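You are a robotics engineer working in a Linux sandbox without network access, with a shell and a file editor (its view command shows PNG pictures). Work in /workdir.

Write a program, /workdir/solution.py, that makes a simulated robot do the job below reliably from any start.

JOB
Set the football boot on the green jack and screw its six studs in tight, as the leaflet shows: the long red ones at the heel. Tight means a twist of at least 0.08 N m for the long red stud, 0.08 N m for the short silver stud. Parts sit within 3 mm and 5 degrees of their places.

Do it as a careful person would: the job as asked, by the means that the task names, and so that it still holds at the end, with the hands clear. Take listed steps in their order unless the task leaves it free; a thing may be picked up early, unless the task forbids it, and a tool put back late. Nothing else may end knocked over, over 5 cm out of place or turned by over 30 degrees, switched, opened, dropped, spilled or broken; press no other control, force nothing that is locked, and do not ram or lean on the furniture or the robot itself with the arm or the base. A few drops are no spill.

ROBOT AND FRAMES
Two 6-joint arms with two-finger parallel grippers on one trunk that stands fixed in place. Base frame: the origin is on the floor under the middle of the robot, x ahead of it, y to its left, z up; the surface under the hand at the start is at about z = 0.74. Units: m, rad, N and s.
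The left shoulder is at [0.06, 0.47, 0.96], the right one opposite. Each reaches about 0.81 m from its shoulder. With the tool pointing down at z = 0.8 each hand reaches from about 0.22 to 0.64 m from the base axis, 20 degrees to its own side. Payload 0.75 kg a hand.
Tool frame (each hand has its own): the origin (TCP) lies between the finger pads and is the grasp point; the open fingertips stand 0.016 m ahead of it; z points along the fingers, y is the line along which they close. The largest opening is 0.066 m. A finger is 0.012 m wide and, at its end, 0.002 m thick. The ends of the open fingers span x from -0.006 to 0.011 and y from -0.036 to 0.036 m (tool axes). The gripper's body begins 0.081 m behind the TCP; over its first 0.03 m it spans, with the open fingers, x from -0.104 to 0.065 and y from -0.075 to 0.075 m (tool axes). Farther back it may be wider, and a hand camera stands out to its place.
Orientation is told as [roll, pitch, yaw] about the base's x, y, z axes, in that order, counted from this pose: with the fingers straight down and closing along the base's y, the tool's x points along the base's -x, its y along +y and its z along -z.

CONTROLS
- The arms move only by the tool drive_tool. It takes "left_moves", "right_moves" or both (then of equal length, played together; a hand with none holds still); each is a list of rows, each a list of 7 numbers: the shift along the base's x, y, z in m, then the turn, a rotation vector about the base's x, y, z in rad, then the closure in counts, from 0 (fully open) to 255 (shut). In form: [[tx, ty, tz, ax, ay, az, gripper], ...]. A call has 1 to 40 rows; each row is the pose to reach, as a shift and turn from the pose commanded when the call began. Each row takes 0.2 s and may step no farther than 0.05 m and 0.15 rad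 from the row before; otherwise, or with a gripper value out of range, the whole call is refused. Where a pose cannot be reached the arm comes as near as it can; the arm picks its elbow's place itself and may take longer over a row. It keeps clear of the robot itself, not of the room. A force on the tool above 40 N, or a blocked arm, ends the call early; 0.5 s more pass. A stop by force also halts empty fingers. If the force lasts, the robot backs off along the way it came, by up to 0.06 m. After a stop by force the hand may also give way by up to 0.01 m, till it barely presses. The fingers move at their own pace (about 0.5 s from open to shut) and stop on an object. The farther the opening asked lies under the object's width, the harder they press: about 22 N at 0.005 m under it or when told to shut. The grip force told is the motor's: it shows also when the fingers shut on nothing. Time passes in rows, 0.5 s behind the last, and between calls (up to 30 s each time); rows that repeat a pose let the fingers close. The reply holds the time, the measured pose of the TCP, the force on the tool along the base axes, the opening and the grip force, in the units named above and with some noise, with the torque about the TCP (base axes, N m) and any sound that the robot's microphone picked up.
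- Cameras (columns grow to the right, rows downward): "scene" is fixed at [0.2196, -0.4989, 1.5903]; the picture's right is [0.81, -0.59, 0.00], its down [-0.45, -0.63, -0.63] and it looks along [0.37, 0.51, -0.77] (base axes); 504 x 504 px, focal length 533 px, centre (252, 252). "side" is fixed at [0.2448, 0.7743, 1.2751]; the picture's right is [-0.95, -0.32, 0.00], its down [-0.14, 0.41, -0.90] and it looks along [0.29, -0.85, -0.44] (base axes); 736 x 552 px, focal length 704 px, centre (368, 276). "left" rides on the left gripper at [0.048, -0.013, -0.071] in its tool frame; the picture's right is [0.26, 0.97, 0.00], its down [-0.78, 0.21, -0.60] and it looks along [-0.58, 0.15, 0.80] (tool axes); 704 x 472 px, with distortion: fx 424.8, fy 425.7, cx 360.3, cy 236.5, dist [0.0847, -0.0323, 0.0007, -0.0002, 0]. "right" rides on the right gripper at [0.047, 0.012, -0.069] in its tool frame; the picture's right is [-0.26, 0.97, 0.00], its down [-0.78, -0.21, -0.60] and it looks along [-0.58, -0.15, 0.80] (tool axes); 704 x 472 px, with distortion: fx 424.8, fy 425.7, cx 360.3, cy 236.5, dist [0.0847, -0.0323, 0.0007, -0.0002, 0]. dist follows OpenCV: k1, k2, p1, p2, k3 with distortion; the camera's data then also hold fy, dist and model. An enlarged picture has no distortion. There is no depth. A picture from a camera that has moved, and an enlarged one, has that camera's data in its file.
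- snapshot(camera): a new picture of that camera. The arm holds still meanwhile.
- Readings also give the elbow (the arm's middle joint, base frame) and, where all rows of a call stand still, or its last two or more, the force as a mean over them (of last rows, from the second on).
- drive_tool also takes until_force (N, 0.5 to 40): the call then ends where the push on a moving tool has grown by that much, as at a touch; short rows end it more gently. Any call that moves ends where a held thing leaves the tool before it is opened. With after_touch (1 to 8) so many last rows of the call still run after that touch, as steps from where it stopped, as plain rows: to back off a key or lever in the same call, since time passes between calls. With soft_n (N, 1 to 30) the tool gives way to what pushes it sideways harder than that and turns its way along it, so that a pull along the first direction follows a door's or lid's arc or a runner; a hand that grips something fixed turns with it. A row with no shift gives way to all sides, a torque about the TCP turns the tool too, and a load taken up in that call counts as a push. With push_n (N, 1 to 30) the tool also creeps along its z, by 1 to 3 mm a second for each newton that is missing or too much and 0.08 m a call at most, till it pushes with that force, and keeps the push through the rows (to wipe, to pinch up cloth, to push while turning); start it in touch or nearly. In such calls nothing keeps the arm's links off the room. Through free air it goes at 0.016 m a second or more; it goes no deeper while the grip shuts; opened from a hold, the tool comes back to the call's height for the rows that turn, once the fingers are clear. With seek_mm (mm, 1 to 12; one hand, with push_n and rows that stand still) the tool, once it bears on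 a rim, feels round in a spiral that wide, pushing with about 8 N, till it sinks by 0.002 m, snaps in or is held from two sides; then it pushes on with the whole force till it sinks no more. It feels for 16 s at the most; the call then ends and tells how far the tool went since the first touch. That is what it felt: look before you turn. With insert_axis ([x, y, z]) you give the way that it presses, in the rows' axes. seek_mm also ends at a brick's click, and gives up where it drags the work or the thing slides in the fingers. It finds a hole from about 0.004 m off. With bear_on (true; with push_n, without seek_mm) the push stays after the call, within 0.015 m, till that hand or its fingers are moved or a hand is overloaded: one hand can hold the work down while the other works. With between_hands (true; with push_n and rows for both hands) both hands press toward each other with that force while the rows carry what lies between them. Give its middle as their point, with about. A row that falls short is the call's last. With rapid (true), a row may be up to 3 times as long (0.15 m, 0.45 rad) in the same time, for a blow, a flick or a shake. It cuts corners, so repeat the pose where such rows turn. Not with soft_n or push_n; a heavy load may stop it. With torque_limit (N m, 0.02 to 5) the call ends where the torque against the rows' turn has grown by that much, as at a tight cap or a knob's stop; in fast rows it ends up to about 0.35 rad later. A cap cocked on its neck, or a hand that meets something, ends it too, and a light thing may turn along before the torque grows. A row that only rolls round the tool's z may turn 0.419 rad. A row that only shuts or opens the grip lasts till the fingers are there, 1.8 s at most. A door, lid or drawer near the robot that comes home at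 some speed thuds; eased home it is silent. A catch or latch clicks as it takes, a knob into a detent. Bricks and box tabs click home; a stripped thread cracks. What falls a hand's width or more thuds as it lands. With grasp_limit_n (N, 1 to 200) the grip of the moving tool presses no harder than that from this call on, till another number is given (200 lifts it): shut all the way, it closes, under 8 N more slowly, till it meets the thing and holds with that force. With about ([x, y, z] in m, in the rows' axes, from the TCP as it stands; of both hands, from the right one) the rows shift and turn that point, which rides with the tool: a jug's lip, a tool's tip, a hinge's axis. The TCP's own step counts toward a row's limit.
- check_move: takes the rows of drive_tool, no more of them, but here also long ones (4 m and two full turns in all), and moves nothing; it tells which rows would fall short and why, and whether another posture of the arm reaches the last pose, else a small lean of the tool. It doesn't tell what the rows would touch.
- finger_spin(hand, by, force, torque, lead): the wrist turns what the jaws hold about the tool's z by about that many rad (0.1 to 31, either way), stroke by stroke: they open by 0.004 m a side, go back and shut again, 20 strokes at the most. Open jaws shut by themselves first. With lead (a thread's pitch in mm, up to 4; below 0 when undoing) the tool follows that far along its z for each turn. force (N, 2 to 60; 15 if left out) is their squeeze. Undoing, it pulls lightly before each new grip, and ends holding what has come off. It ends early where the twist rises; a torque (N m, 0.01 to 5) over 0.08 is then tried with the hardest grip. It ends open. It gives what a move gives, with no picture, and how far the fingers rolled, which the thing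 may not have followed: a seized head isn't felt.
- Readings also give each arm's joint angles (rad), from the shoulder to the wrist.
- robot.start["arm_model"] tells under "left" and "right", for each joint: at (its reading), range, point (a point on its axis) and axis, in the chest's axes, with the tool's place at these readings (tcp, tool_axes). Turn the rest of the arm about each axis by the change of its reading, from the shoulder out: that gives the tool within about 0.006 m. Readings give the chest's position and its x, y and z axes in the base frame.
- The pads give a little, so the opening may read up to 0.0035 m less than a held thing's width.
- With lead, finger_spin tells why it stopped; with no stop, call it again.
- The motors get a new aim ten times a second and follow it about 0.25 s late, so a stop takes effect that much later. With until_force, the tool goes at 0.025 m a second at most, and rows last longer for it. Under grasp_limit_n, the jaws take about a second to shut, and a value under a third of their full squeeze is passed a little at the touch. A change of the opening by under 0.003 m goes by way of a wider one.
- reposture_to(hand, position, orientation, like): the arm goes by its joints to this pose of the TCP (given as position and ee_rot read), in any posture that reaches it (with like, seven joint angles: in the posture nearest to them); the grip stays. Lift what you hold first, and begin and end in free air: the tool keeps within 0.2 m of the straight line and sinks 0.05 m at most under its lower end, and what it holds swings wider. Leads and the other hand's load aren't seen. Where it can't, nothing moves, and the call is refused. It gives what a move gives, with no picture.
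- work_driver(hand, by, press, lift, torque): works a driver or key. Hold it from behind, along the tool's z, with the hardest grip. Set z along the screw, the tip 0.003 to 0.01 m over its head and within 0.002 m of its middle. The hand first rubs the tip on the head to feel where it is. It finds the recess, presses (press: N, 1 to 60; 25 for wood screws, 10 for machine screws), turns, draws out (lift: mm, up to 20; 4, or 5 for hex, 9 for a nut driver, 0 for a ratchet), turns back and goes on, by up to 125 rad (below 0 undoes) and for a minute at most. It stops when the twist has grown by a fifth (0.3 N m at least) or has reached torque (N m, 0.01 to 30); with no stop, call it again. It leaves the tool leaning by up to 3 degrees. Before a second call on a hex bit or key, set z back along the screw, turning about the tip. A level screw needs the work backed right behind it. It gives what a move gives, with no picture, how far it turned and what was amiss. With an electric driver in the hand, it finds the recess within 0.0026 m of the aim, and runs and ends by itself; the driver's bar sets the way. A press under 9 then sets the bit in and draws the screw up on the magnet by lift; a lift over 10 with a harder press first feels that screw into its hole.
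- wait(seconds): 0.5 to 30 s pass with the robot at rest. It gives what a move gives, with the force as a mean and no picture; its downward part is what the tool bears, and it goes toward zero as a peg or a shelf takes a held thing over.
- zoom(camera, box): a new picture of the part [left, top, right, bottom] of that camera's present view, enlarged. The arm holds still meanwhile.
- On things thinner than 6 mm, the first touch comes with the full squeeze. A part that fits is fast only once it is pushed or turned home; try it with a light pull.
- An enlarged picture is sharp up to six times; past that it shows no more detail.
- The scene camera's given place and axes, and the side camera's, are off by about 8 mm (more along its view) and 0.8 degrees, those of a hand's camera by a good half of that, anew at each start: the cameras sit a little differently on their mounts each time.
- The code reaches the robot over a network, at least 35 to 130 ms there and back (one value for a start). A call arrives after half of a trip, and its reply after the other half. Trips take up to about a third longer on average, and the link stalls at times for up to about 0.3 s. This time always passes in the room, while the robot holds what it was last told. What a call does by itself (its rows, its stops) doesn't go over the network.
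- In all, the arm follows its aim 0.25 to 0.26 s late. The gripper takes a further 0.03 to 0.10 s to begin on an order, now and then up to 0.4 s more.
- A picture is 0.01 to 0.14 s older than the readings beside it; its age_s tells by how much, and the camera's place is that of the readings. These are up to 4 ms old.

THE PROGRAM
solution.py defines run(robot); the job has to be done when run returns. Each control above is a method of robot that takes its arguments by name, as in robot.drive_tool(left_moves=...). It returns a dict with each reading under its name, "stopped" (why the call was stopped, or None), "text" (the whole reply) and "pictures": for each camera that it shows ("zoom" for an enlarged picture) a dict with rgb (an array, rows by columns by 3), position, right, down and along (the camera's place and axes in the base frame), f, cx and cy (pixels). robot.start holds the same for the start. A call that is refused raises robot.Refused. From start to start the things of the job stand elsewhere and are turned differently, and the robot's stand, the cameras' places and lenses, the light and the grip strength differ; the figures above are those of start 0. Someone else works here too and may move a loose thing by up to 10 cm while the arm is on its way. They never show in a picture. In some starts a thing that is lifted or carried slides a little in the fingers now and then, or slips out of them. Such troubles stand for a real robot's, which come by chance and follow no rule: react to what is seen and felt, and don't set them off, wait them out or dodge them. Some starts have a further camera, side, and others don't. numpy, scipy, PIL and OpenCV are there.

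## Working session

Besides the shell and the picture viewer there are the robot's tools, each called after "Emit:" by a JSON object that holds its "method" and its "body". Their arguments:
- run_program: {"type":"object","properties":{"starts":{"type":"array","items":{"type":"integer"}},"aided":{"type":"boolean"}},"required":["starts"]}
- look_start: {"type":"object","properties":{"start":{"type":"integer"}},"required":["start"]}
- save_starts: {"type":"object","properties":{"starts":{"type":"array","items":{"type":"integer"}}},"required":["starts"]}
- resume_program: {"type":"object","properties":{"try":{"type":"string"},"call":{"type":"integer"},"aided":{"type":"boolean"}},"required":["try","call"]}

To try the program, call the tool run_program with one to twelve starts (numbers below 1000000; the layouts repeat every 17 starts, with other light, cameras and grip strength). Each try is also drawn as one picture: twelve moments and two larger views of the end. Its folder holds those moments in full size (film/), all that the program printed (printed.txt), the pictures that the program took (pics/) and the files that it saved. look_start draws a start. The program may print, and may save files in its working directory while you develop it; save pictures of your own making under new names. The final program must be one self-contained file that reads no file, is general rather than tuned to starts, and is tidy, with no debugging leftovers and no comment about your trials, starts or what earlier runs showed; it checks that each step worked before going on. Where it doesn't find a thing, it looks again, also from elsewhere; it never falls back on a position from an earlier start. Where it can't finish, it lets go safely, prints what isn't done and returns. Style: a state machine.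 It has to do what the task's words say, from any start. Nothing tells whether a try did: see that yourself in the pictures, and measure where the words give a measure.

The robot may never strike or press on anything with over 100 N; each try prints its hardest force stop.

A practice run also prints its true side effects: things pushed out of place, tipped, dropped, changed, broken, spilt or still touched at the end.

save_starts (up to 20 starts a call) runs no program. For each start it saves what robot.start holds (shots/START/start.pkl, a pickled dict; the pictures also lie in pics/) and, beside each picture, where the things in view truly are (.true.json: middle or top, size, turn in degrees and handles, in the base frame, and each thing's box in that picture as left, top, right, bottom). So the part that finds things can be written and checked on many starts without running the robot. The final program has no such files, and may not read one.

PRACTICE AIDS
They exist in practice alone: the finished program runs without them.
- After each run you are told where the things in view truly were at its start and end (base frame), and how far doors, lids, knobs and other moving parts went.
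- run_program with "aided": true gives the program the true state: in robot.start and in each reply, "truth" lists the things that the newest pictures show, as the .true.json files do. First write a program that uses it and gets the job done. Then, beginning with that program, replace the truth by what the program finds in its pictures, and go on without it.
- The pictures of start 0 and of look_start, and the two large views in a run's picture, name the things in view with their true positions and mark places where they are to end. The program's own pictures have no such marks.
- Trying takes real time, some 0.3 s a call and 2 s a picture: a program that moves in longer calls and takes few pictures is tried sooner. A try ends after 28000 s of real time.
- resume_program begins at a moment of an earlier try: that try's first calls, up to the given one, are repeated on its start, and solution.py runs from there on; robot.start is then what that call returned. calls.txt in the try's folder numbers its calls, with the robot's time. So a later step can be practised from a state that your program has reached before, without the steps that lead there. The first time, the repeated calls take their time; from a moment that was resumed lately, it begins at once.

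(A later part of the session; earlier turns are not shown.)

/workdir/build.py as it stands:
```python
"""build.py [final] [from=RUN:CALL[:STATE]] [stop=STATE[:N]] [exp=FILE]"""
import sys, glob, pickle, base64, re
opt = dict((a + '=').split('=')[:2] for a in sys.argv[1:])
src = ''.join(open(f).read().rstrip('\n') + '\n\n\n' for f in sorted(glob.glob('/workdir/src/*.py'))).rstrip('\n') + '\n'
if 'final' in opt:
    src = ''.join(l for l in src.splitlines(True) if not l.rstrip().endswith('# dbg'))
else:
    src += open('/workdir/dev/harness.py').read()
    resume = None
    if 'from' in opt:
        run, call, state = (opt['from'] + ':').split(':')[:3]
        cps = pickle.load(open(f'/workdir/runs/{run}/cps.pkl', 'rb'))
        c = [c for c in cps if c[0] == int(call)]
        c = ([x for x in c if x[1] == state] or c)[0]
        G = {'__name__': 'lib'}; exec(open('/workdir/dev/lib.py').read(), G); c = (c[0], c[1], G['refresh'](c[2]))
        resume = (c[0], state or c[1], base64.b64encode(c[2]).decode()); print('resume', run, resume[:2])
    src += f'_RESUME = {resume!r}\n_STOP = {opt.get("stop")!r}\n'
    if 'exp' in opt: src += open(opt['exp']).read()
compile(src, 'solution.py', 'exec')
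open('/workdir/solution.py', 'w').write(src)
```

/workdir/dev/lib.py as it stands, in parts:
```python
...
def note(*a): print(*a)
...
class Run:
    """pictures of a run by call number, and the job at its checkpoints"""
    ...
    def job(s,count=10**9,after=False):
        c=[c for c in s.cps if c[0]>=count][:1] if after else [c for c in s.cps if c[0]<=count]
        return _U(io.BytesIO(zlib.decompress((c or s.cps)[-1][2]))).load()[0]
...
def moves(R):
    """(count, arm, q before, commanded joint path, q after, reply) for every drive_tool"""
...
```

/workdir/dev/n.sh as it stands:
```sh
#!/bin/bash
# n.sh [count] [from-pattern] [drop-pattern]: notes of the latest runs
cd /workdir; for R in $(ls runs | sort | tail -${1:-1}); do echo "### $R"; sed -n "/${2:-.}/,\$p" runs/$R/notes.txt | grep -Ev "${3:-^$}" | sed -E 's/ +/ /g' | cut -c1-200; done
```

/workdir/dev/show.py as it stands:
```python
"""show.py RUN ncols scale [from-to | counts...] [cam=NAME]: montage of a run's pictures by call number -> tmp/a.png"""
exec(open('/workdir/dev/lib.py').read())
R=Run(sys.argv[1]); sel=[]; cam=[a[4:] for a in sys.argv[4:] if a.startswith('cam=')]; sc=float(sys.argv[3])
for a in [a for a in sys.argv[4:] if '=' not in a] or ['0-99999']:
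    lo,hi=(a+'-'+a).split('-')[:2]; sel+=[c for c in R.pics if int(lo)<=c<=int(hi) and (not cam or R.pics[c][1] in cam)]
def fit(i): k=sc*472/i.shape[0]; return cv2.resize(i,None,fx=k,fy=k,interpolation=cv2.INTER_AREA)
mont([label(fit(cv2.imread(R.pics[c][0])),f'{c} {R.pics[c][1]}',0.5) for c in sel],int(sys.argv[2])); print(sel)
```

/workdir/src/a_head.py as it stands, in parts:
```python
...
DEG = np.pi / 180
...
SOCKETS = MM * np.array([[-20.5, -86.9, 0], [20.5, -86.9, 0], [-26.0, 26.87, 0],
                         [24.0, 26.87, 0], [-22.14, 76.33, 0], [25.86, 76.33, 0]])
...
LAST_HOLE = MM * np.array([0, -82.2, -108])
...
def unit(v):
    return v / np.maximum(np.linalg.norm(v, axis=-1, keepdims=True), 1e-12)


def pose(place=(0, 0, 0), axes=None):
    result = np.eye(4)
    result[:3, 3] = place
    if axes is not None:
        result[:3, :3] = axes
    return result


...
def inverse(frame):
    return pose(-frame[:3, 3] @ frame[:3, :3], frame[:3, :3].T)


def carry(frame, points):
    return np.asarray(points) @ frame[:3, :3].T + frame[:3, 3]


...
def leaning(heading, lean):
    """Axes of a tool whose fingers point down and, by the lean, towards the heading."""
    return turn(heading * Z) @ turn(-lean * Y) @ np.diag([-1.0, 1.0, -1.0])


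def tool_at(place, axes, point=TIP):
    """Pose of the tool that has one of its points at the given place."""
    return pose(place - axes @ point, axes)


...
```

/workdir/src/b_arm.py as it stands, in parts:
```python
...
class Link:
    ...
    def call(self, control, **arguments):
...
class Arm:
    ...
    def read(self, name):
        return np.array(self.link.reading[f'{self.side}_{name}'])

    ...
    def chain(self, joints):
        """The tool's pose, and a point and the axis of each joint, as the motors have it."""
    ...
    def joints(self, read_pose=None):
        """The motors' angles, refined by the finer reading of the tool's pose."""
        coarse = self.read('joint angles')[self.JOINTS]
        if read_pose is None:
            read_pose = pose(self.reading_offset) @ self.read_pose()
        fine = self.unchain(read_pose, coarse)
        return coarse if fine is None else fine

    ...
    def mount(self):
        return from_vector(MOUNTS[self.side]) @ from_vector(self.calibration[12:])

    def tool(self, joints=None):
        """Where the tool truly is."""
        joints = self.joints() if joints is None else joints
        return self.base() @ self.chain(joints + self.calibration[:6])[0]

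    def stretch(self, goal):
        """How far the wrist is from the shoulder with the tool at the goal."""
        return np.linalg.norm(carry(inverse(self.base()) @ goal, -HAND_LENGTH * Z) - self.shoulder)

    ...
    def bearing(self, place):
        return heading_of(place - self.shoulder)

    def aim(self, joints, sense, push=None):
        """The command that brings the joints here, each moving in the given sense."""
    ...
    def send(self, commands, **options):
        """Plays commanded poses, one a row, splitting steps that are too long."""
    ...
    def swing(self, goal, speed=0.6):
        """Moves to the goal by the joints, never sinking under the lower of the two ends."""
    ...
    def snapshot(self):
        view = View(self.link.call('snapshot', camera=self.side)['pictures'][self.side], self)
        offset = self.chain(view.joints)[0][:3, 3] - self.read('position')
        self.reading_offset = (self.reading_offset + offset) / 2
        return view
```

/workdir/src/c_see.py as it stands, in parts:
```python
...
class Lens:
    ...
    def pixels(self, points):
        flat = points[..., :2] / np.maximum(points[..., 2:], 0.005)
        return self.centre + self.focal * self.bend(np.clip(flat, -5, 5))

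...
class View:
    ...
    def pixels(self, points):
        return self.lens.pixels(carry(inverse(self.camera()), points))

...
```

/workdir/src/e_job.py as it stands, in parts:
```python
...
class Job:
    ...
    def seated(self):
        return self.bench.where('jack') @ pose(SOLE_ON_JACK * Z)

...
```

View /workdir/tmp/b.png

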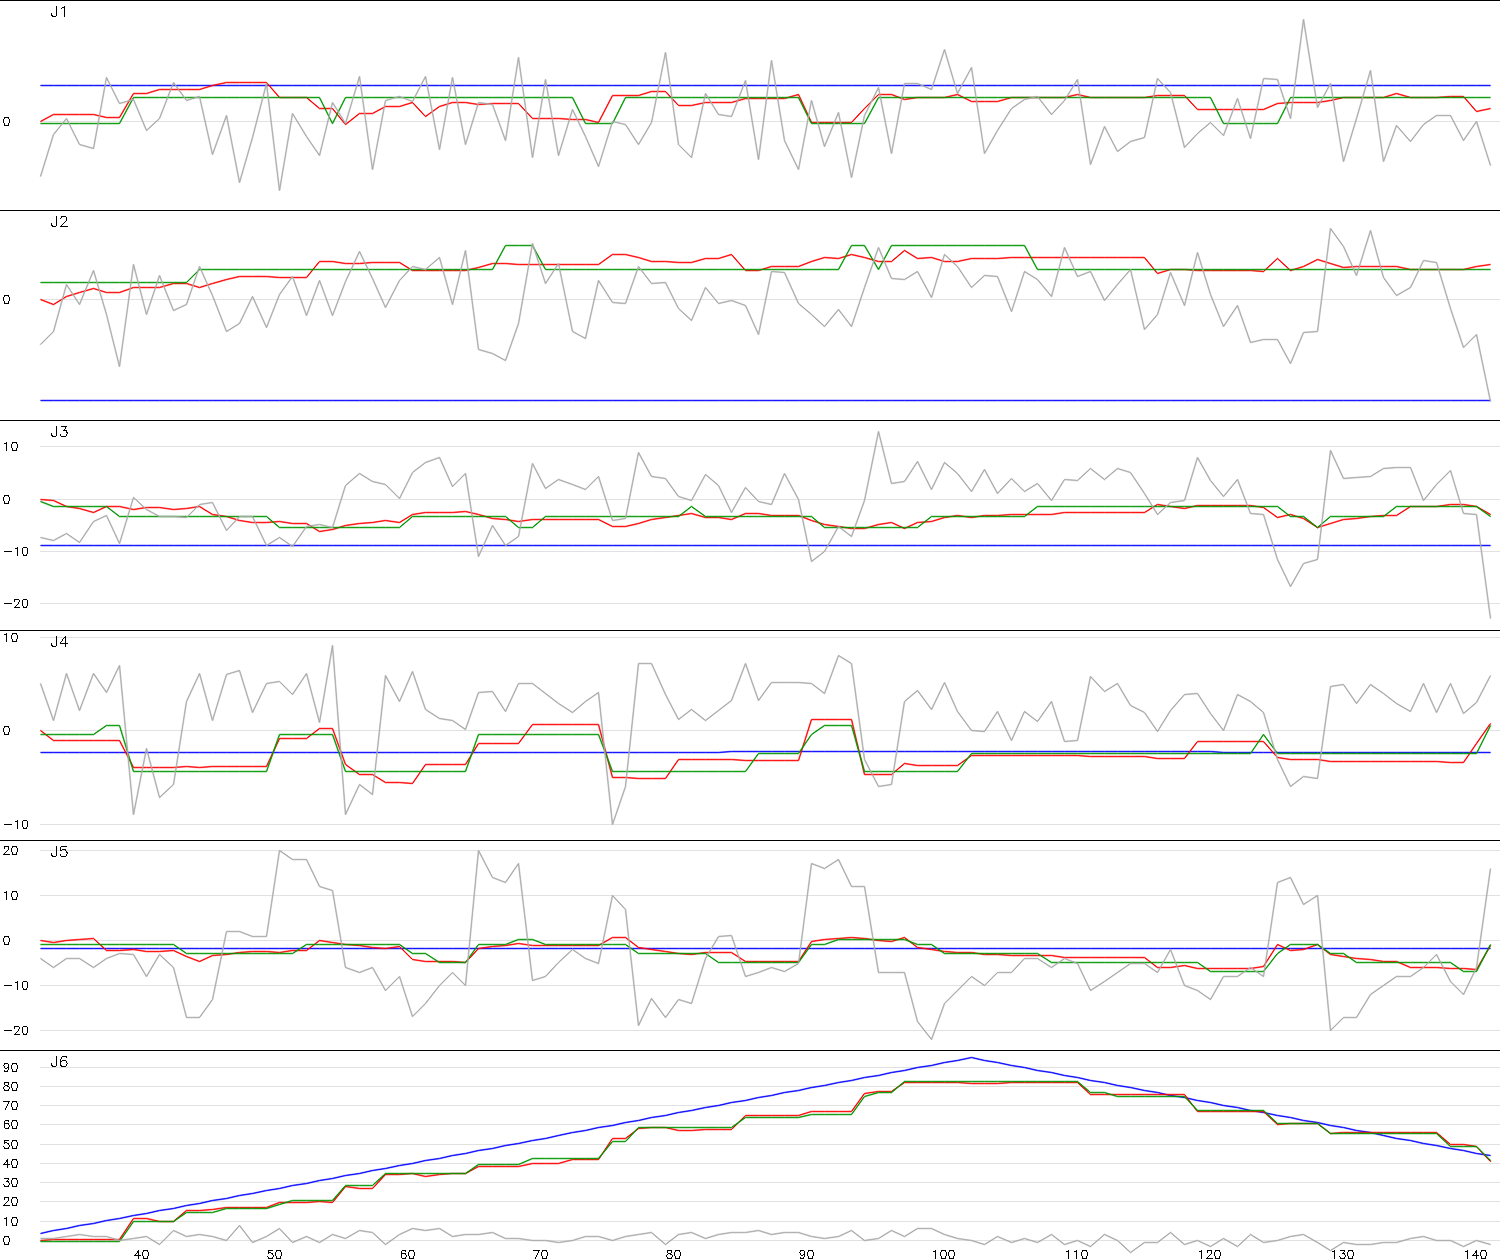

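```bash
cd /workdir && cat > tmp/x1.py <<'EOF'
def experiment(job):
    a,b=job.left,job.bench
    p=carry(job.seated(),SOCKETS[0])+0.06*Z+0.03*X
    goal=tool_at(p,leaning(a.bearing(p)-25*DEG,45*DEG)); note(a.stretch(goal))
    a.swing(goal); q=a.joints(); c0=a.joints(a.aim(q,0)); note(q)
    def go(d,n=2,**o): a.send([a.chain(c0+np.array(d)/1000)[0]]*n,**o)
    E=np.eye(6)
    for o in ({},{'soft_n':30},{'until_force':40},{'rapid':True}):
        note(o)
        for k in [*range(0,13),*range(11,-1,-1)]: go(k*3.1*E[5],**o)
    note('transl')
    def tr(d): a.send([pose(np.array(d)/1000)@a.commanded]*2)
    t=np.cross(Z,unit((p-a.shoulder)*[1,1,0]))
    for k in range(10): tr(0.7*t)
    for k in range(10): tr(-0.7*t)
    for k in range(16): tr(-1.3*Z)
    for k in range(16): tr(2.6*Z)
EOF
python build.py from=013_start2:31 exp=tmp/x1.py
```

```text
resume 013_start2 (31, 'reach_for_boot')
```

Emit:
{"method": "resume_program", "body": {"try": "013_start2", "call": 31}}

```text
start 2: the program ran to its end; ended at 205 s after 153 calls; force stops 0; side effects: none; picture: runs/020_start2/film.png
truly, at the start (base frame, m): football boot middle [0.444, 0.176, 0.816], turned 165.0 degrees; long red stud middle [0.5, -0.333, 0.767], turned -65.0 degrees; long red stud middle [0.503, -0.221, 0.767], turned -65.0 degrees; short silver stud middle [0.458, -0.242, 0.764], turned -65.0 degrees; short silver stud middle [0.479, -0.288, 0.764], turned -65.0 degrees; short silver stud middle [0.524, -0.267, 0.764], turned -65.0 degrees; short silver stud middle [0.545, -0.312, 0.764], turned -65.0 degrees; stud block middle [0.501, -0.277, 0.75], turned -65.0 degrees; carrying board middle [0.445, 0.176, 0.787], turned 165.0 degrees
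truly, at the end (base frame, m): football boot middle [0.444, 0.176, 0.816], turned 165.0 degrees; long red stud middle [0.5, -0.333, 0.767], turned -65.0 degrees; long red stud middle [0.503, -0.221, 0.767], turned -65.0 degrees; short silver stud middle [0.458, -0.242, 0.764], turned -65.0 degrees; short silver stud middle [0.479, -0.288, 0.764], turned -65.0 degrees; short silver stud middle [0.524, -0.267, 0.764], turned -65.0 degrees; short silver stud middle [0.545, -0.312, 0.764], turned -65.0 degrees; leaflet middle [0.832, -0.04, 0.873], turned -83.0 degrees; carrying board middle [0.445, 0.176, 0.787], turned 165.0 degrees; stud block middle [0.501, -0.277, 0.75], turned -65.0 degrees
```

```bash
cd /workdir && dev/n.sh; python dev/plotq.py 020_start2 33 999
```

```text
### 020_start2
31 50s ===== run
31 50s 0.5754
32 54s [ 0.49 0.79 0.82 0.54 0.92 -0.77]
32 54s {}
57 79s {'soft_n': 30}
82 104s {'until_force': 40}
107 129s {'rapid': True}
132 154s transl
```

View /workdir/tmp/a.png

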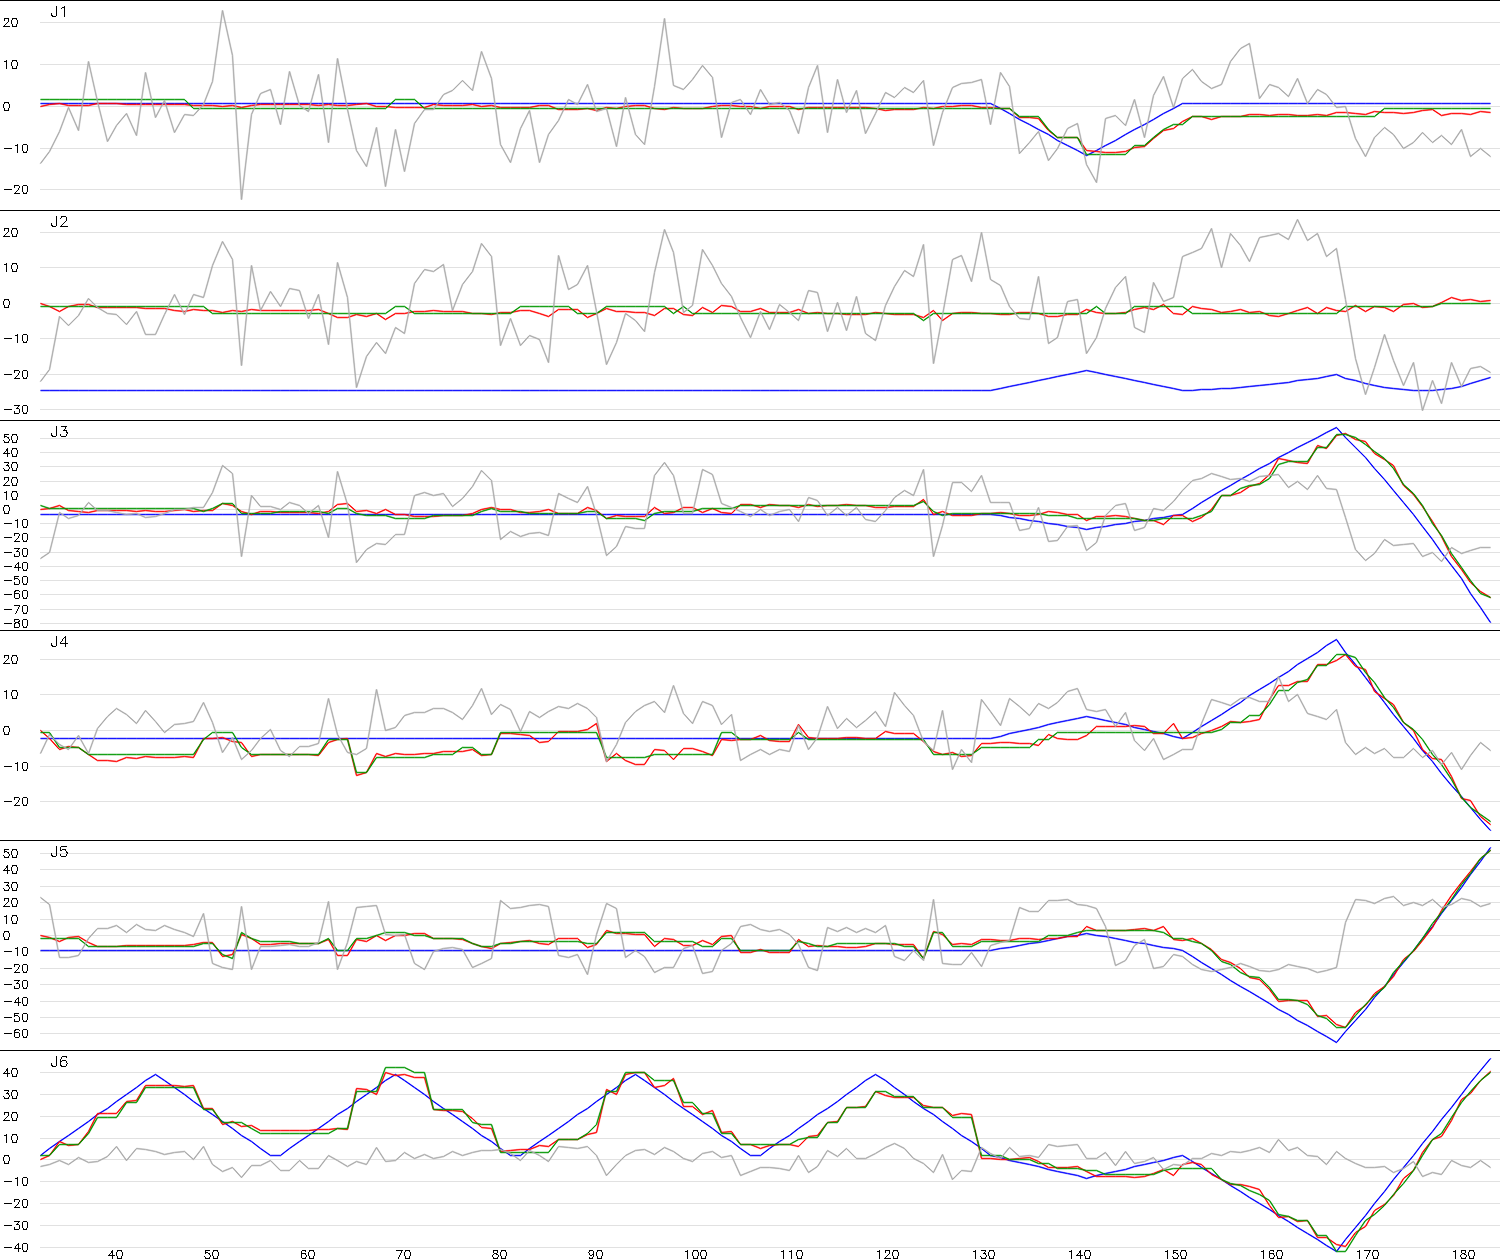

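```bash
cd /workdir
cat > tmp/an2.py <<'EOF'
exec(open('/workdir/dev/lib.py').read())
np.set_printoptions(precision=1,suppress=True,linewidth=200,formatter={'float':lambda x:'%6.1f'%x})
p0=None
for c,a,q0,qc,q,r in moves(Run('020_start2')):
    p=np.array(r['left_position']); pc=a.chain(qc[-1])[0][:3,3]
    if c==33: p0=pc; rad=unit((p-a.shoulder)*[1,1,0]); B=np.array([rad,np.cross(Z,rad),Z]); S=[]
    if 33<c<=132: S.append(B@(p-pc)*1000)
    if c>=131: print(c,B@(pc-p0)*1000,B@(p-p0)*1000,B@(p-pc)*1000,np.array(r['left_ft_force']))
S=np.array(S); print(S.mean(0),S.std(0),S.min(0),S.max(0))
EOF
python tmp/an2.py
```

```text
131 [   0.0    0.0    0.0] [  -0.9   -0.2  -15.6] [  -0.9   -0.2  -15.6] [   5.4   -2.7    2.8]
132 [   0.0   -0.0    0.0] [  -0.9   -0.2  -15.6] [  -0.9   -0.2  -15.6] [   0.3   -0.8    0.9]
133 [   0.0    0.7    0.0] [  -0.9   -0.1  -15.7] [  -0.9   -0.8  -15.7] [   1.3    0.3    0.7]
134 [   0.0    1.4    0.0] [  -0.9   -0.1  -15.6] [  -0.9   -1.5  -15.6] [   2.6   -1.1    0.0]
135 [   0.0    2.1    0.0] [  -0.8    1.3  -15.5] [  -0.8   -0.8  -15.5] [  -5.9    2.3   -0.9]
136 [   0.0    2.8    0.0] [  -0.8    1.3  -15.4] [  -0.9   -1.5  -15.4] [  -5.0    2.1   -0.9]
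137 [   0.0    3.5    0.0] [  -0.9    1.5  -15.4] [  -0.9   -2.0  -15.4] [  -1.8    0.2    0.7]
138 [   0.1    4.2    0.0] [  -1.3    2.9  -15.7] [  -1.3   -1.3  -15.7] [  -7.6    3.3   -1.9]
139 [   0.1    4.9    0.0] [  -1.2    4.2  -15.4] [  -1.2   -0.7  -15.4] [  -7.5    3.6   -1.7]
140 [   0.1    5.6    0.0] [  -1.1    4.3  -15.3] [  -1.2   -1.3  -15.3] [  -5.7    3.0   -0.4]
141 [   0.1    6.3    0.0] [  -1.1    4.3  -15.2] [  -1.2   -2.0  -15.2] [  -5.4    3.0   -0.3]
142 [   0.1    7.0    0.0] [  -1.5    5.8  -15.3] [  -1.6   -1.1  -15.3] [  -9.3    4.2   -2.2]
143 [   0.1    6.3    0.0] [  -1.4    5.8  -15.2] [  -1.5   -0.5  -15.2] [  -8.3    2.9   -1.6]
144 [   0.1    5.6    0.0] [  -1.5    5.8  -15.1] [  -1.6    0.2  -15.1] [  -1.7    0.7   -0.3]
145 [   0.1    4.9    0.0] [  -1.5    5.8  -15.2] [  -1.5    0.9  -15.2] [   0.4   -0.5    0.8]
146 [   0.1    4.2    0.0] [  -1.4    5.8  -15.2] [  -1.5    1.6  -15.2] [   0.0   -0.5    1.1]
147 [   0.0    3.5    0.0] [  -1.3    5.0  -15.3] [  -1.4    1.5  -15.3] [  -4.2    3.2   -0.9]
148 [   0.0    2.8    0.0] [  -1.2    4.9  -15.2] [  -1.2    2.1  -15.2] [  -3.3    1.3   -1.1]
149 [   0.0    2.1    0.0] [  -1.1    3.9  -15.0] [  -1.1    1.8  -15.0] [  -0.7    1.1    0.9]
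150 [   0.0    1.4    0.0] [  -0.9    2.6  -14.8] [  -0.9    1.2  -14.8] [   0.3    1.0    0.3]
151 [   0.0    0.7    0.0] [  -0.6    2.4  -14.7] [  -0.6    1.7  -14.7] [   2.3   -1.5    0.4]
152 [  -0.0   -0.0    0.0] [  -0.7    1.8  -14.9] [  -0.7    1.8  -14.9] [   2.7   -0.8    1.8]
153 [   0.0   -0.0   -1.3] [  -0.1    1.0  -14.8] [  -0.1    1.0  -13.5] [   5.7   -2.5    2.1]
154 [   0.0   -0.0   -2.6] [  -0.1    1.1  -15.1] [  -0.1    1.1  -12.5] [   5.9   -3.1    2.3]
155 [   0.0   -0.0   -3.9] [  -0.3    1.6  -16.7] [  -0.3    1.6  -12.8] [   5.7   -3.2    3.0]
156 [   0.0   -0.0   -5.2] [  -0.9    1.2  -19.7] [  -0.9    1.2  -14.5] [   7.7   -4.5    1.7]
157 [   0.0   -0.0   -6.5] [  -0.5    1.2  -19.6] [  -0.5    1.2  -13.1] [   4.6   -1.5    2.7]
158 [   0.0   -0.0   -7.8] [  -0.4    1.5  -20.6] [  -0.4    1.5  -12.8] [   5.9   -2.0    2.3]
159 [   0.0   -0.0   -9.1] [  -0.2    1.5  -21.3] [  -0.2    1.5  -12.2] [   6.3   -2.1    1.8]
160 [   0.0   -0.0  -10.4] [  -0.2    1.5  -21.8] [  -0.2    1.5  -11.4] [   5.4   -3.3    2.6]
161 [   0.0   -0.0  -11.7] [  -0.2    1.4  -22.8] [  -0.2    1.4  -11.1] [   5.6   -3.0    2.7]
162 [   0.0   -0.0  -13.0] [  -0.8    1.1  -26.2] [  -0.8    1.1  -13.2] [   5.8   -3.2    2.7]
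163 [   0.0   -0.0  -14.3] [  -0.6    1.0  -26.3] [  -0.6    1.0  -12.0] [   2.3   -1.1    2.4]
164 [   0.0   -0.0  -15.6] [  -0.4    1.1  -26.3] [  -0.4    1.1  -10.7] [   2.9   -0.9    3.1]
165 [   0.0   -0.0  -16.9] [  -0.3    1.1  -26.4] [  -0.3    1.1   -9.5] [   1.8   -1.0    2.4]
166 [   0.0   -0.0  -18.2] [  -0.8    0.8  -29.5] [  -0.8    0.8  -11.3] [   5.4   -3.0    2.7]
167 [   0.0   -0.0  -19.5] [  -0.5    1.0  -29.7] [  -0.5    1.0  -10.2] [   3.2   -1.7    1.9]
168 [   0.0   -0.0  -20.8] [  -1.1    0.8  -32.1] [  -1.1    0.8  -11.3] [   2.2   -1.4    2.1]
169 [   0.0   -0.0  -18.2] [  -1.0    0.7  -32.3] [  -1.0    0.7  -14.1] [  -2.6    1.8    0.0]
170 [   0.0   -0.0  -15.6] [  -1.7    0.5  -32.8] [  -1.7    0.5  -17.2] [  -8.2    4.5   -2.2]
171 [   0.0   -0.0  -13.0] [  -2.2    0.4  -31.6] [  -2.2    0.4  -18.6] [  -8.9    4.3   -3.4]
172 [   0.0   -0.0  -10.4] [  -2.1    0.4  -30.3] [  -2.1    0.4  -19.9] [  -8.6    4.8   -2.5]
173 [   0.0   -0.0   -7.8] [  -2.1    0.5  -28.8] [  -2.1    0.5  -21.0] [  -6.9    3.9   -1.4]
174 [   0.0   -0.0   -5.2] [  -2.4    0.3  -27.1] [  -2.4    0.3  -21.9] [  -7.0    3.7   -2.3]
175 [   0.0   -0.0   -2.6] [  -1.9    0.4  -23.9] [  -1.9    0.4  -21.3] [  -5.0    1.9   -3.1]
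176 [   0.0   -0.0    0.0] [  -1.8    0.4  -22.3] [  -1.8    0.4  -22.3] [  -6.4    3.1   -2.4]
177 [   0.0   -0.0    2.6] [  -1.6    0.4  -19.2] [  -1.6    0.4  -21.8] [  -6.6    3.5   -4.0]
178 [   0.0   -0.0    5.2] [  -1.2    0.1  -15.7] [  -1.2    0.1  -20.9] [  -7.8    4.0   -3.1]
179 [   0.0   -0.0    7.8] [  -1.3    0.6  -13.3] [  -1.3    0.6  -21.1] [  -8.5    4.8   -3.9]
180 [   0.0   -0.0   10.4] [  -0.8    0.3   -9.7] [  -0.8    0.3  -20.1] [  -7.7    4.0   -2.6]
181 [   0.0   -0.0   13.0] [  -0.9    0.7   -6.6] [  -0.9    0.7  -19.6] [  -7.6    4.4   -3.5]
182 [   0.0   -0.0   15.6] [  -0.7    0.6   -3.8] [  -0.7    0.6  -19.4] [  -8.4    4.0   -2.9]
183 [   0.0   -0.0   18.2] [  -1.0    0.4   -1.8] [  -1.0    0.4  -20.0] [  -7.5    3.7   -2.8]
184 [   0.0   -0.0   20.8] [  -1.4    0.5   -1.0] [  -1.4    0.5  -21.8] [  -7.4    3.3   -3.0]
[  -0.9   -0.2  -16.8] [   0.3    0.3    0.8] [  -1.7   -1.2  -18.5] [  -0.3    0.5  -15.1]
```

```bash
cd /workdir && cat > tmp/an2.py <<'EOF'
exec(open('/workdir/dev/lib.py').read())
np.set_printoptions(precision=1,suppress=True,linewidth=200,formatter={'float':lambda x:'%5.0f'%x})
Q=None
for c,a,q0,qc,q,r in moves(Run('018_start0')):
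    if Q is None: Q=q0; print(list(Q.round(2)), a.limits.round(2).tolist())
    J=[1,2,4]
    print(c,'q0',(q0-Q)[J]*1000,'cmd min',(qc-Q).min(0)[J]*1000,'max',(qc-Q).max(0)[J]*1000,'end',(qc[-1]-Q)[J]*1000,'q',(q-Q)[J]*1000,np.array(r['left_ft_force']),len(qc), r['stopped'] and 'STOP')
EOF
python tmp/an2.py | cut -c1-170
```

```text
[np.float64(0.65), np.float64(0.87), np.float64(0.72), np.float64(0.52), np.float64(0.92), np.float64(-1.16)] [[-3.05, 3.05], [-1.82, 1.22], [0.03, 3.11], [-3.05, 3.05], 
50 q0 [    0     0     0] cmd min [  -21  -134    -5] max [   75   -26   113] end [   75  -134   113] q [   83   -90   103] [  -16    11    -6] 13 None
51 q0 [   83   -90   103] cmd min [   48  -134    92] max [   75  -111   113] end [   48  -111    96] q [   90   -70    90] [   18   -13    -6] 7 None
52 q0 [   90   -70    90] cmd min [   48  -117    92] max [   48  -103   100] end [   48  -110    96] q [   87   -75    95] [   -3     2    -9] 7 None
53 q0 [   87   -75    95] cmd min [   45  -115    91] max [   48  -106    96] end [   45  -106    91] q [   87   -88    93] [   13   -10    -4] 6 None
54 q0 [   87   -88    93] cmd min [   45  -109    91] max [   66  -106    99] end [   46  -109    94] q [   86   -90   103] [   -5     4    -8] 6 None
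55 q0 [   86   -90   103] cmd min [   46  -111    92] max [   68  -109    96] end [   48  -111    96] q [   88   -89    98] [   11    -8    -5] 6 None
57 q0 [   88   -89    98] cmd min [   48  -111    80] max [   88  -100    96] end [   88  -101    80] q [   93   -65    69] [    2    -1    -2] 7 None
58 q0 [   93   -65    69] cmd min [   56  -101    66] max [   88   -86    80] end [   56   -86    66] q [   97   -74    71] [    8    -6    -4] 6 None
59 q0 [   97   -74    71] cmd min [   56   -95    66] max [   80   -86    76] end [   60   -95    73] q [   95   -74    80] [   -9     6    -9] 7 None
60 q0 [   95   -74    80] cmd min [   60   -95    69] max [   85   -95    73] end [   62   -95    73] q [   98   -89    86] [  -13    10    -7] 6 None
61 q0 [   98   -89    86] cmd min [   62  -110    73] max [   94   -95    81] end [   70  -110    81] q [  105   -92    93] [   -9     7    -8] 7 None
62 q0 [  105   -92    93] cmd min [   70  -113    81] max [   97  -110    85] end [   72  -113    85] q [  116   -87    84] [    2    -1    -7] 6 None
63 q0 [  116   -87    84] cmd min [   46  -113    83] max [   72  -108    87] end [   69  -108    83] q [  114   -71    78] [    1    -2   -10] 7 None
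64 q0 [  114   -71    78] cmd min [   34  -108    68] max [   69   -92    83] end [   60   -92    72] q [  114   -70    71] [   11    -8    -9] 7 None
65 q0 [  114   -70    71] cmd min [   29   -92    71] max [   60   -91    75] end [   56   -91    71] q [  114   -62    75] [  -14    10    -3] 7 STOP
```

```bash
cd /workdir
cat > tmp/x1.py <<'EOF'
def experiment(job):
    a,r,b=job.left,job.right,job.bench
    boot=pose([0.46,0.05,1.16],job.seated()[:3,:3])
    a.swing(boot@job.grasp,0.35)
    hole=carry(a.tool()@inverse(job.grasp),LAST_HOLE)
    for hd,lean,dist in ((70,100,0.17),(45,100,0.17)):
        axes=leaning(hd*DEG,lean*DEG); goal=tool_at(hole,axes,carry(r.mount(),[0,-0.04,dist]))
        e=Rotation.from_matrix(axes@leaning(0,0).T).as_euler('xyz')
        job.link.call('reposture_to',hand='right',position=goal[:3,3].tolist(),orientation=e.tolist())
        v=r.snapshot(); u=v.pixels(hole); note(goal[:3,3],u)
        job.link.call('zoom',camera='right',box=[int(u[0]-100),max(0,int(u[1]-100)),int(u[0]+100),int(u[1]+100)])
EOF
python build.py from=013_start2:41 exp=tmp/x1.py
```

```text
resume 013_start2 (41, 'carry_boot')
```

Emit:
{"method": "resume_program", "body": {"try": "013_start2", "call": 41}}

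```text
start 2: the program ran to its end; ended at 73 s after 2 calls; force stops 0; side effects: boot is still touched; picture: runs/021_start2/film.png
truly, at the start (base frame, m): football boot middle [0.444, 0.176, 0.816], turned 165.0 degrees; long red stud middle [0.5, -0.333, 0.767], turned -65.0 degrees; long red stud middle [0.503, -0.221, 0.767], turned -65.0 degrees; short silver stud middle [0.458, -0.242, 0.764], turned -65.0 degrees; short silver stud middle [0.479, -0.288, 0.764], turned -65.0 degrees; short silver stud middle [0.524, -0.267, 0.764], turned -65.0 degrees; short silver stud middle [0.545, -0.312, 0.764], turned -65.0 degrees; stud block middle [0.501, -0.277, 0.75], turned -65.0 degrees; carrying board middle [0.445, 0.176, 0.787], turned 165.0 degrees
truly, at the end (base frame, m): football boot middle [0.462, 0.05, 1.105], turned -178.0 degrees; long red stud middle [0.5, -0.333, 0.767], turned -65.0 degrees; long red stud middle [0.503, -0.221, 0.767], turned -65.0 degrees; short silver stud middle [0.458, -0.242, 0.764], turned -65.0 degrees; short silver stud middle [0.479, -0.288, 0.764], turned -65.0 degrees; short silver stud middle [0.524, -0.267, 0.764], turned -65.0 degrees; short silver stud middle [0.545, -0.312, 0.764], turned -65.0 degrees; stud block middle [0.501, -0.277, 0.75], turned -65.0 degrees; carrying board middle [0.445, 0.175, 0.787], turned 165.0 degrees
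n.py", line 1153, in run
    if 'experiment' in globals(): checkpoint(job, job.run); experiment(job)
                                                            ~~~~~~~~~~^^^^^
  File "solution.py", line 1176, in experiment
    job.link.call('reposture_to',hand='right',position=goal[:3,3].tolist(),orientation=e.tolist())
    ~~~~~~~~~~~~~^^^^^^^^^^^^^^^^^^^^^^^^^^^^^^^^^^^^^^^^^^^^^^^^^^^^^^^^^^^^^^^^^^^^^^^^^^^^^^^^^
  File "solution.py", line 141, in call
    raise Setback(f'{control} was refused: {refusal}')
<run_path>.Setback: reposture_to was refused: it found no way there; nothing moved
```

```bash
cd /workdir && dev/n.sh; python dev/show.py 021_start2 2 1
```

```text
### 021_start2
41 69s ===== run
43 73s Traceback (most recent call last):
 File "solution.py", line 139, in call
 reply = getattr(self.robot, control)(**arguments)
 File "solution.py", line 1106, in f
 try: r = getattr(s.r, n)(**k)
 ~~~~~~~~~~~~~~~^^^^^
 ~~~~~~~~~~~~^^
Refused: it found no way there; nothing moved
During handling of the above exception, another exception occurred:
Traceback (most recent call last):
 File "solution.py", line 1153, in run
 if 'experiment' in globals(): checkpoint(job, job.run); experiment(job)
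 ~~~~~~~~~~^^^^^
 File "solution.py", line 1176, in experiment
 job.link.call('reposture_to',hand='right',position=goal[:3,3].tolist(),orientation=e.tolist())
 ~~~~~~~~~~~~~^^^^^^^^^^^^^^^^^^^^^^^^^^^^^^^^^^^^^^^^^^^^^^^^^^^^^^^^^^^^^^^^^^^^^^^^^^^^^^^^^
 File "solution.py", line 141, in call
 raise Setback(f'{control} was refused: {refusal}')
<run_path>.Setback: reposture_to was refused: it found no way there; nothing movedTraceback (most recent call last):
  File "/workdir/dev/show.py", line 7, in <module>
    mont([label(fit(cv2.imread(R.pics[c][0])),f'{c} {R.pics[c][1]}',0.5) for c in sel],int(sys.argv[2])); print(sel)
    ~~~~^^^^^^^^^^^^^^^^^^^^^^^^^^^^^^^^^^^^^^^^^^^^^^^^^^^^^^^^^^^^^^^^^^^^^^^^^^^^^^^^^^^^^^^^^^^^^^^^
  File "<string>", line 36, in mont
ValueError: max() iterable argument is empty
```

View /workdir/tmp/a.png

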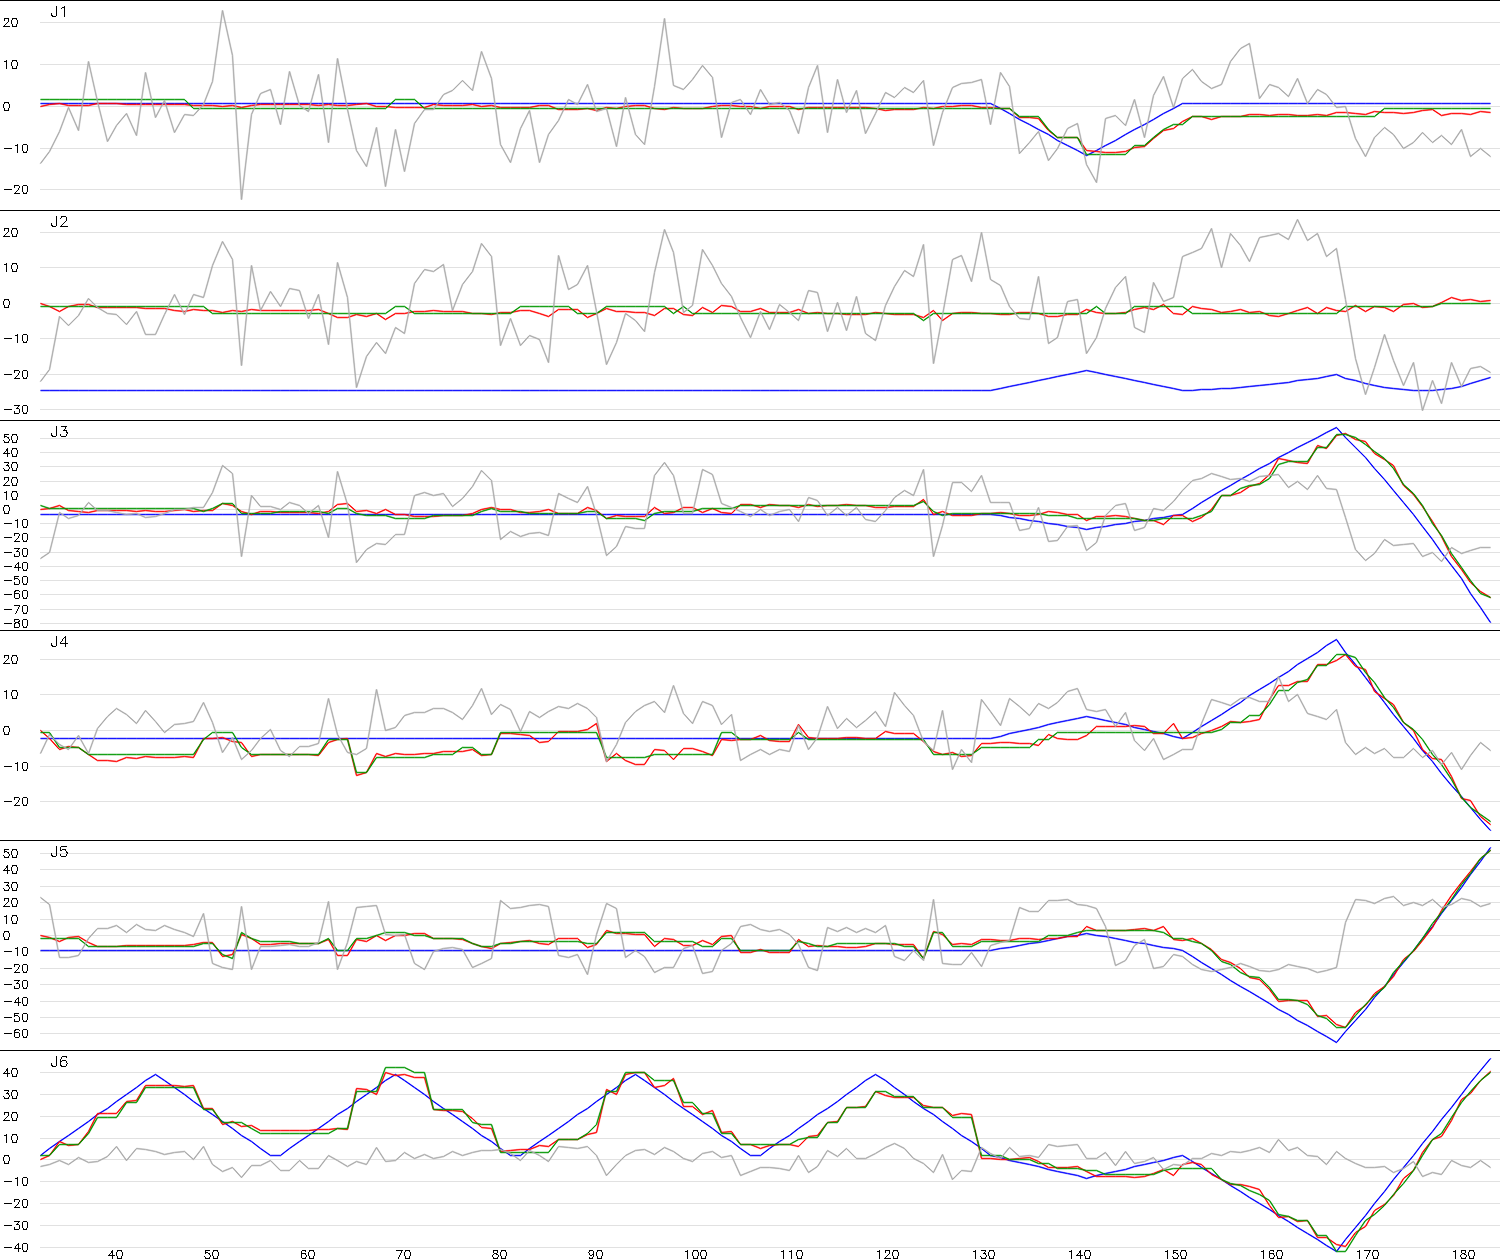

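```bash
cd /workdir && cat > tmp/x1.py <<'EOF'
def experiment(job):
    a,r,b=job.left,job.right,job.bench
    boot=pose([0.46,0.05,1.2],job.seated()[:3,:3])
    a.swing(boot@job.grasp,0.35)
    hole=carry(a.tool()@inverse(job.grasp),LAST_HOLE)
    hd=r.bearing(hole)
    r.swing(pose([0.27,-0.2,0.98],leaning(hd,20*DEG)))
    r.send([pose([0.27,-0.2,0.98],leaning(r.bearing(np.array([0.27,-0.2,0.98])),20*DEG))])
    for lean,dist in ((85,0.2),(100,0.17)):
        axes=leaning(hd,lean*DEG); goal=tool_at(hole,axes,carry(r.mount(),[0,-0.04,dist])*[1,0,1])
        r.send([goal]*2)
        v=r.snapshot(); u=v.pixels(hole); note(goal[:3,3],u)
        job.link.call('zoom',camera='right',box=[int(u[0]-100),max(0,int(u[1]-100)),int(u[0]+100),int(u[1]+100)])
EOF
python build.py from=013_start2:41 exp=tmp/x1.py
```

```text
resume 013_start2 (41, 'carry_boot')
```

Emit:
{"method": "resume_program", "body": {"try": "013_start2", "call": 41}}

```text
start 2: the program ran to its end; ended at 83 s after 9 calls; force stops 0; side effects: boot is still touched; picture: runs/022_start2/film.png
truly, at the start (base frame, m): football boot middle [0.444, 0.176, 0.816], turned 165.0 degrees; long red stud middle [0.5, -0.333, 0.767], turned -65.0 degrees; long red stud middle [0.503, -0.221, 0.767], turned -65.0 degrees; short silver stud middle [0.458, -0.242, 0.764], turned -65.0 degrees; short silver stud middle [0.479, -0.288, 0.764], turned -65.0 degrees; short silver stud middle [0.524, -0.267, 0.764], turned -65.0 degrees; short silver stud middle [0.545, -0.312, 0.764], turned -65.0 degrees; stud block middle [0.501, -0.277, 0.75], turned -65.0 degrees; carrying board middle [0.445, 0.176, 0.787], turned 165.0 degrees
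truly, at the end (base frame, m): football boot middle [0.462, 0.05, 1.146], turned -178.0 degrees; long red stud middle [0.5, -0.333, 0.767], turned -65.0 degrees; long red stud middle [0.503, -0.221, 0.767], turned -65.0 degrees; short silver stud middle [0.458, -0.242, 0.764], turned -65.0 degrees; short silver stud middle [0.479, -0.288, 0.764], turned -65.0 degrees; short silver stud middle [0.524, -0.267, 0.764], turned -65.0 degrees; short silver stud middle [0.545, -0.312, 0.764], turned -65.0 degrees; carrying board middle [0.445, 0.175, 0.787], turned 165.0 degrees
```

```bash
cd /workdir && dev/n.sh | tail; python dev/show.py 022_start2 2 1
```

```text
### 022_start2
41 69s ===== run
46 81s [0.4 0.04 1.07] [415.86 182.14]
49 82s [0.42 0.07 1.06] [412.78 170.73]
[46, 47, 49, 50]
```

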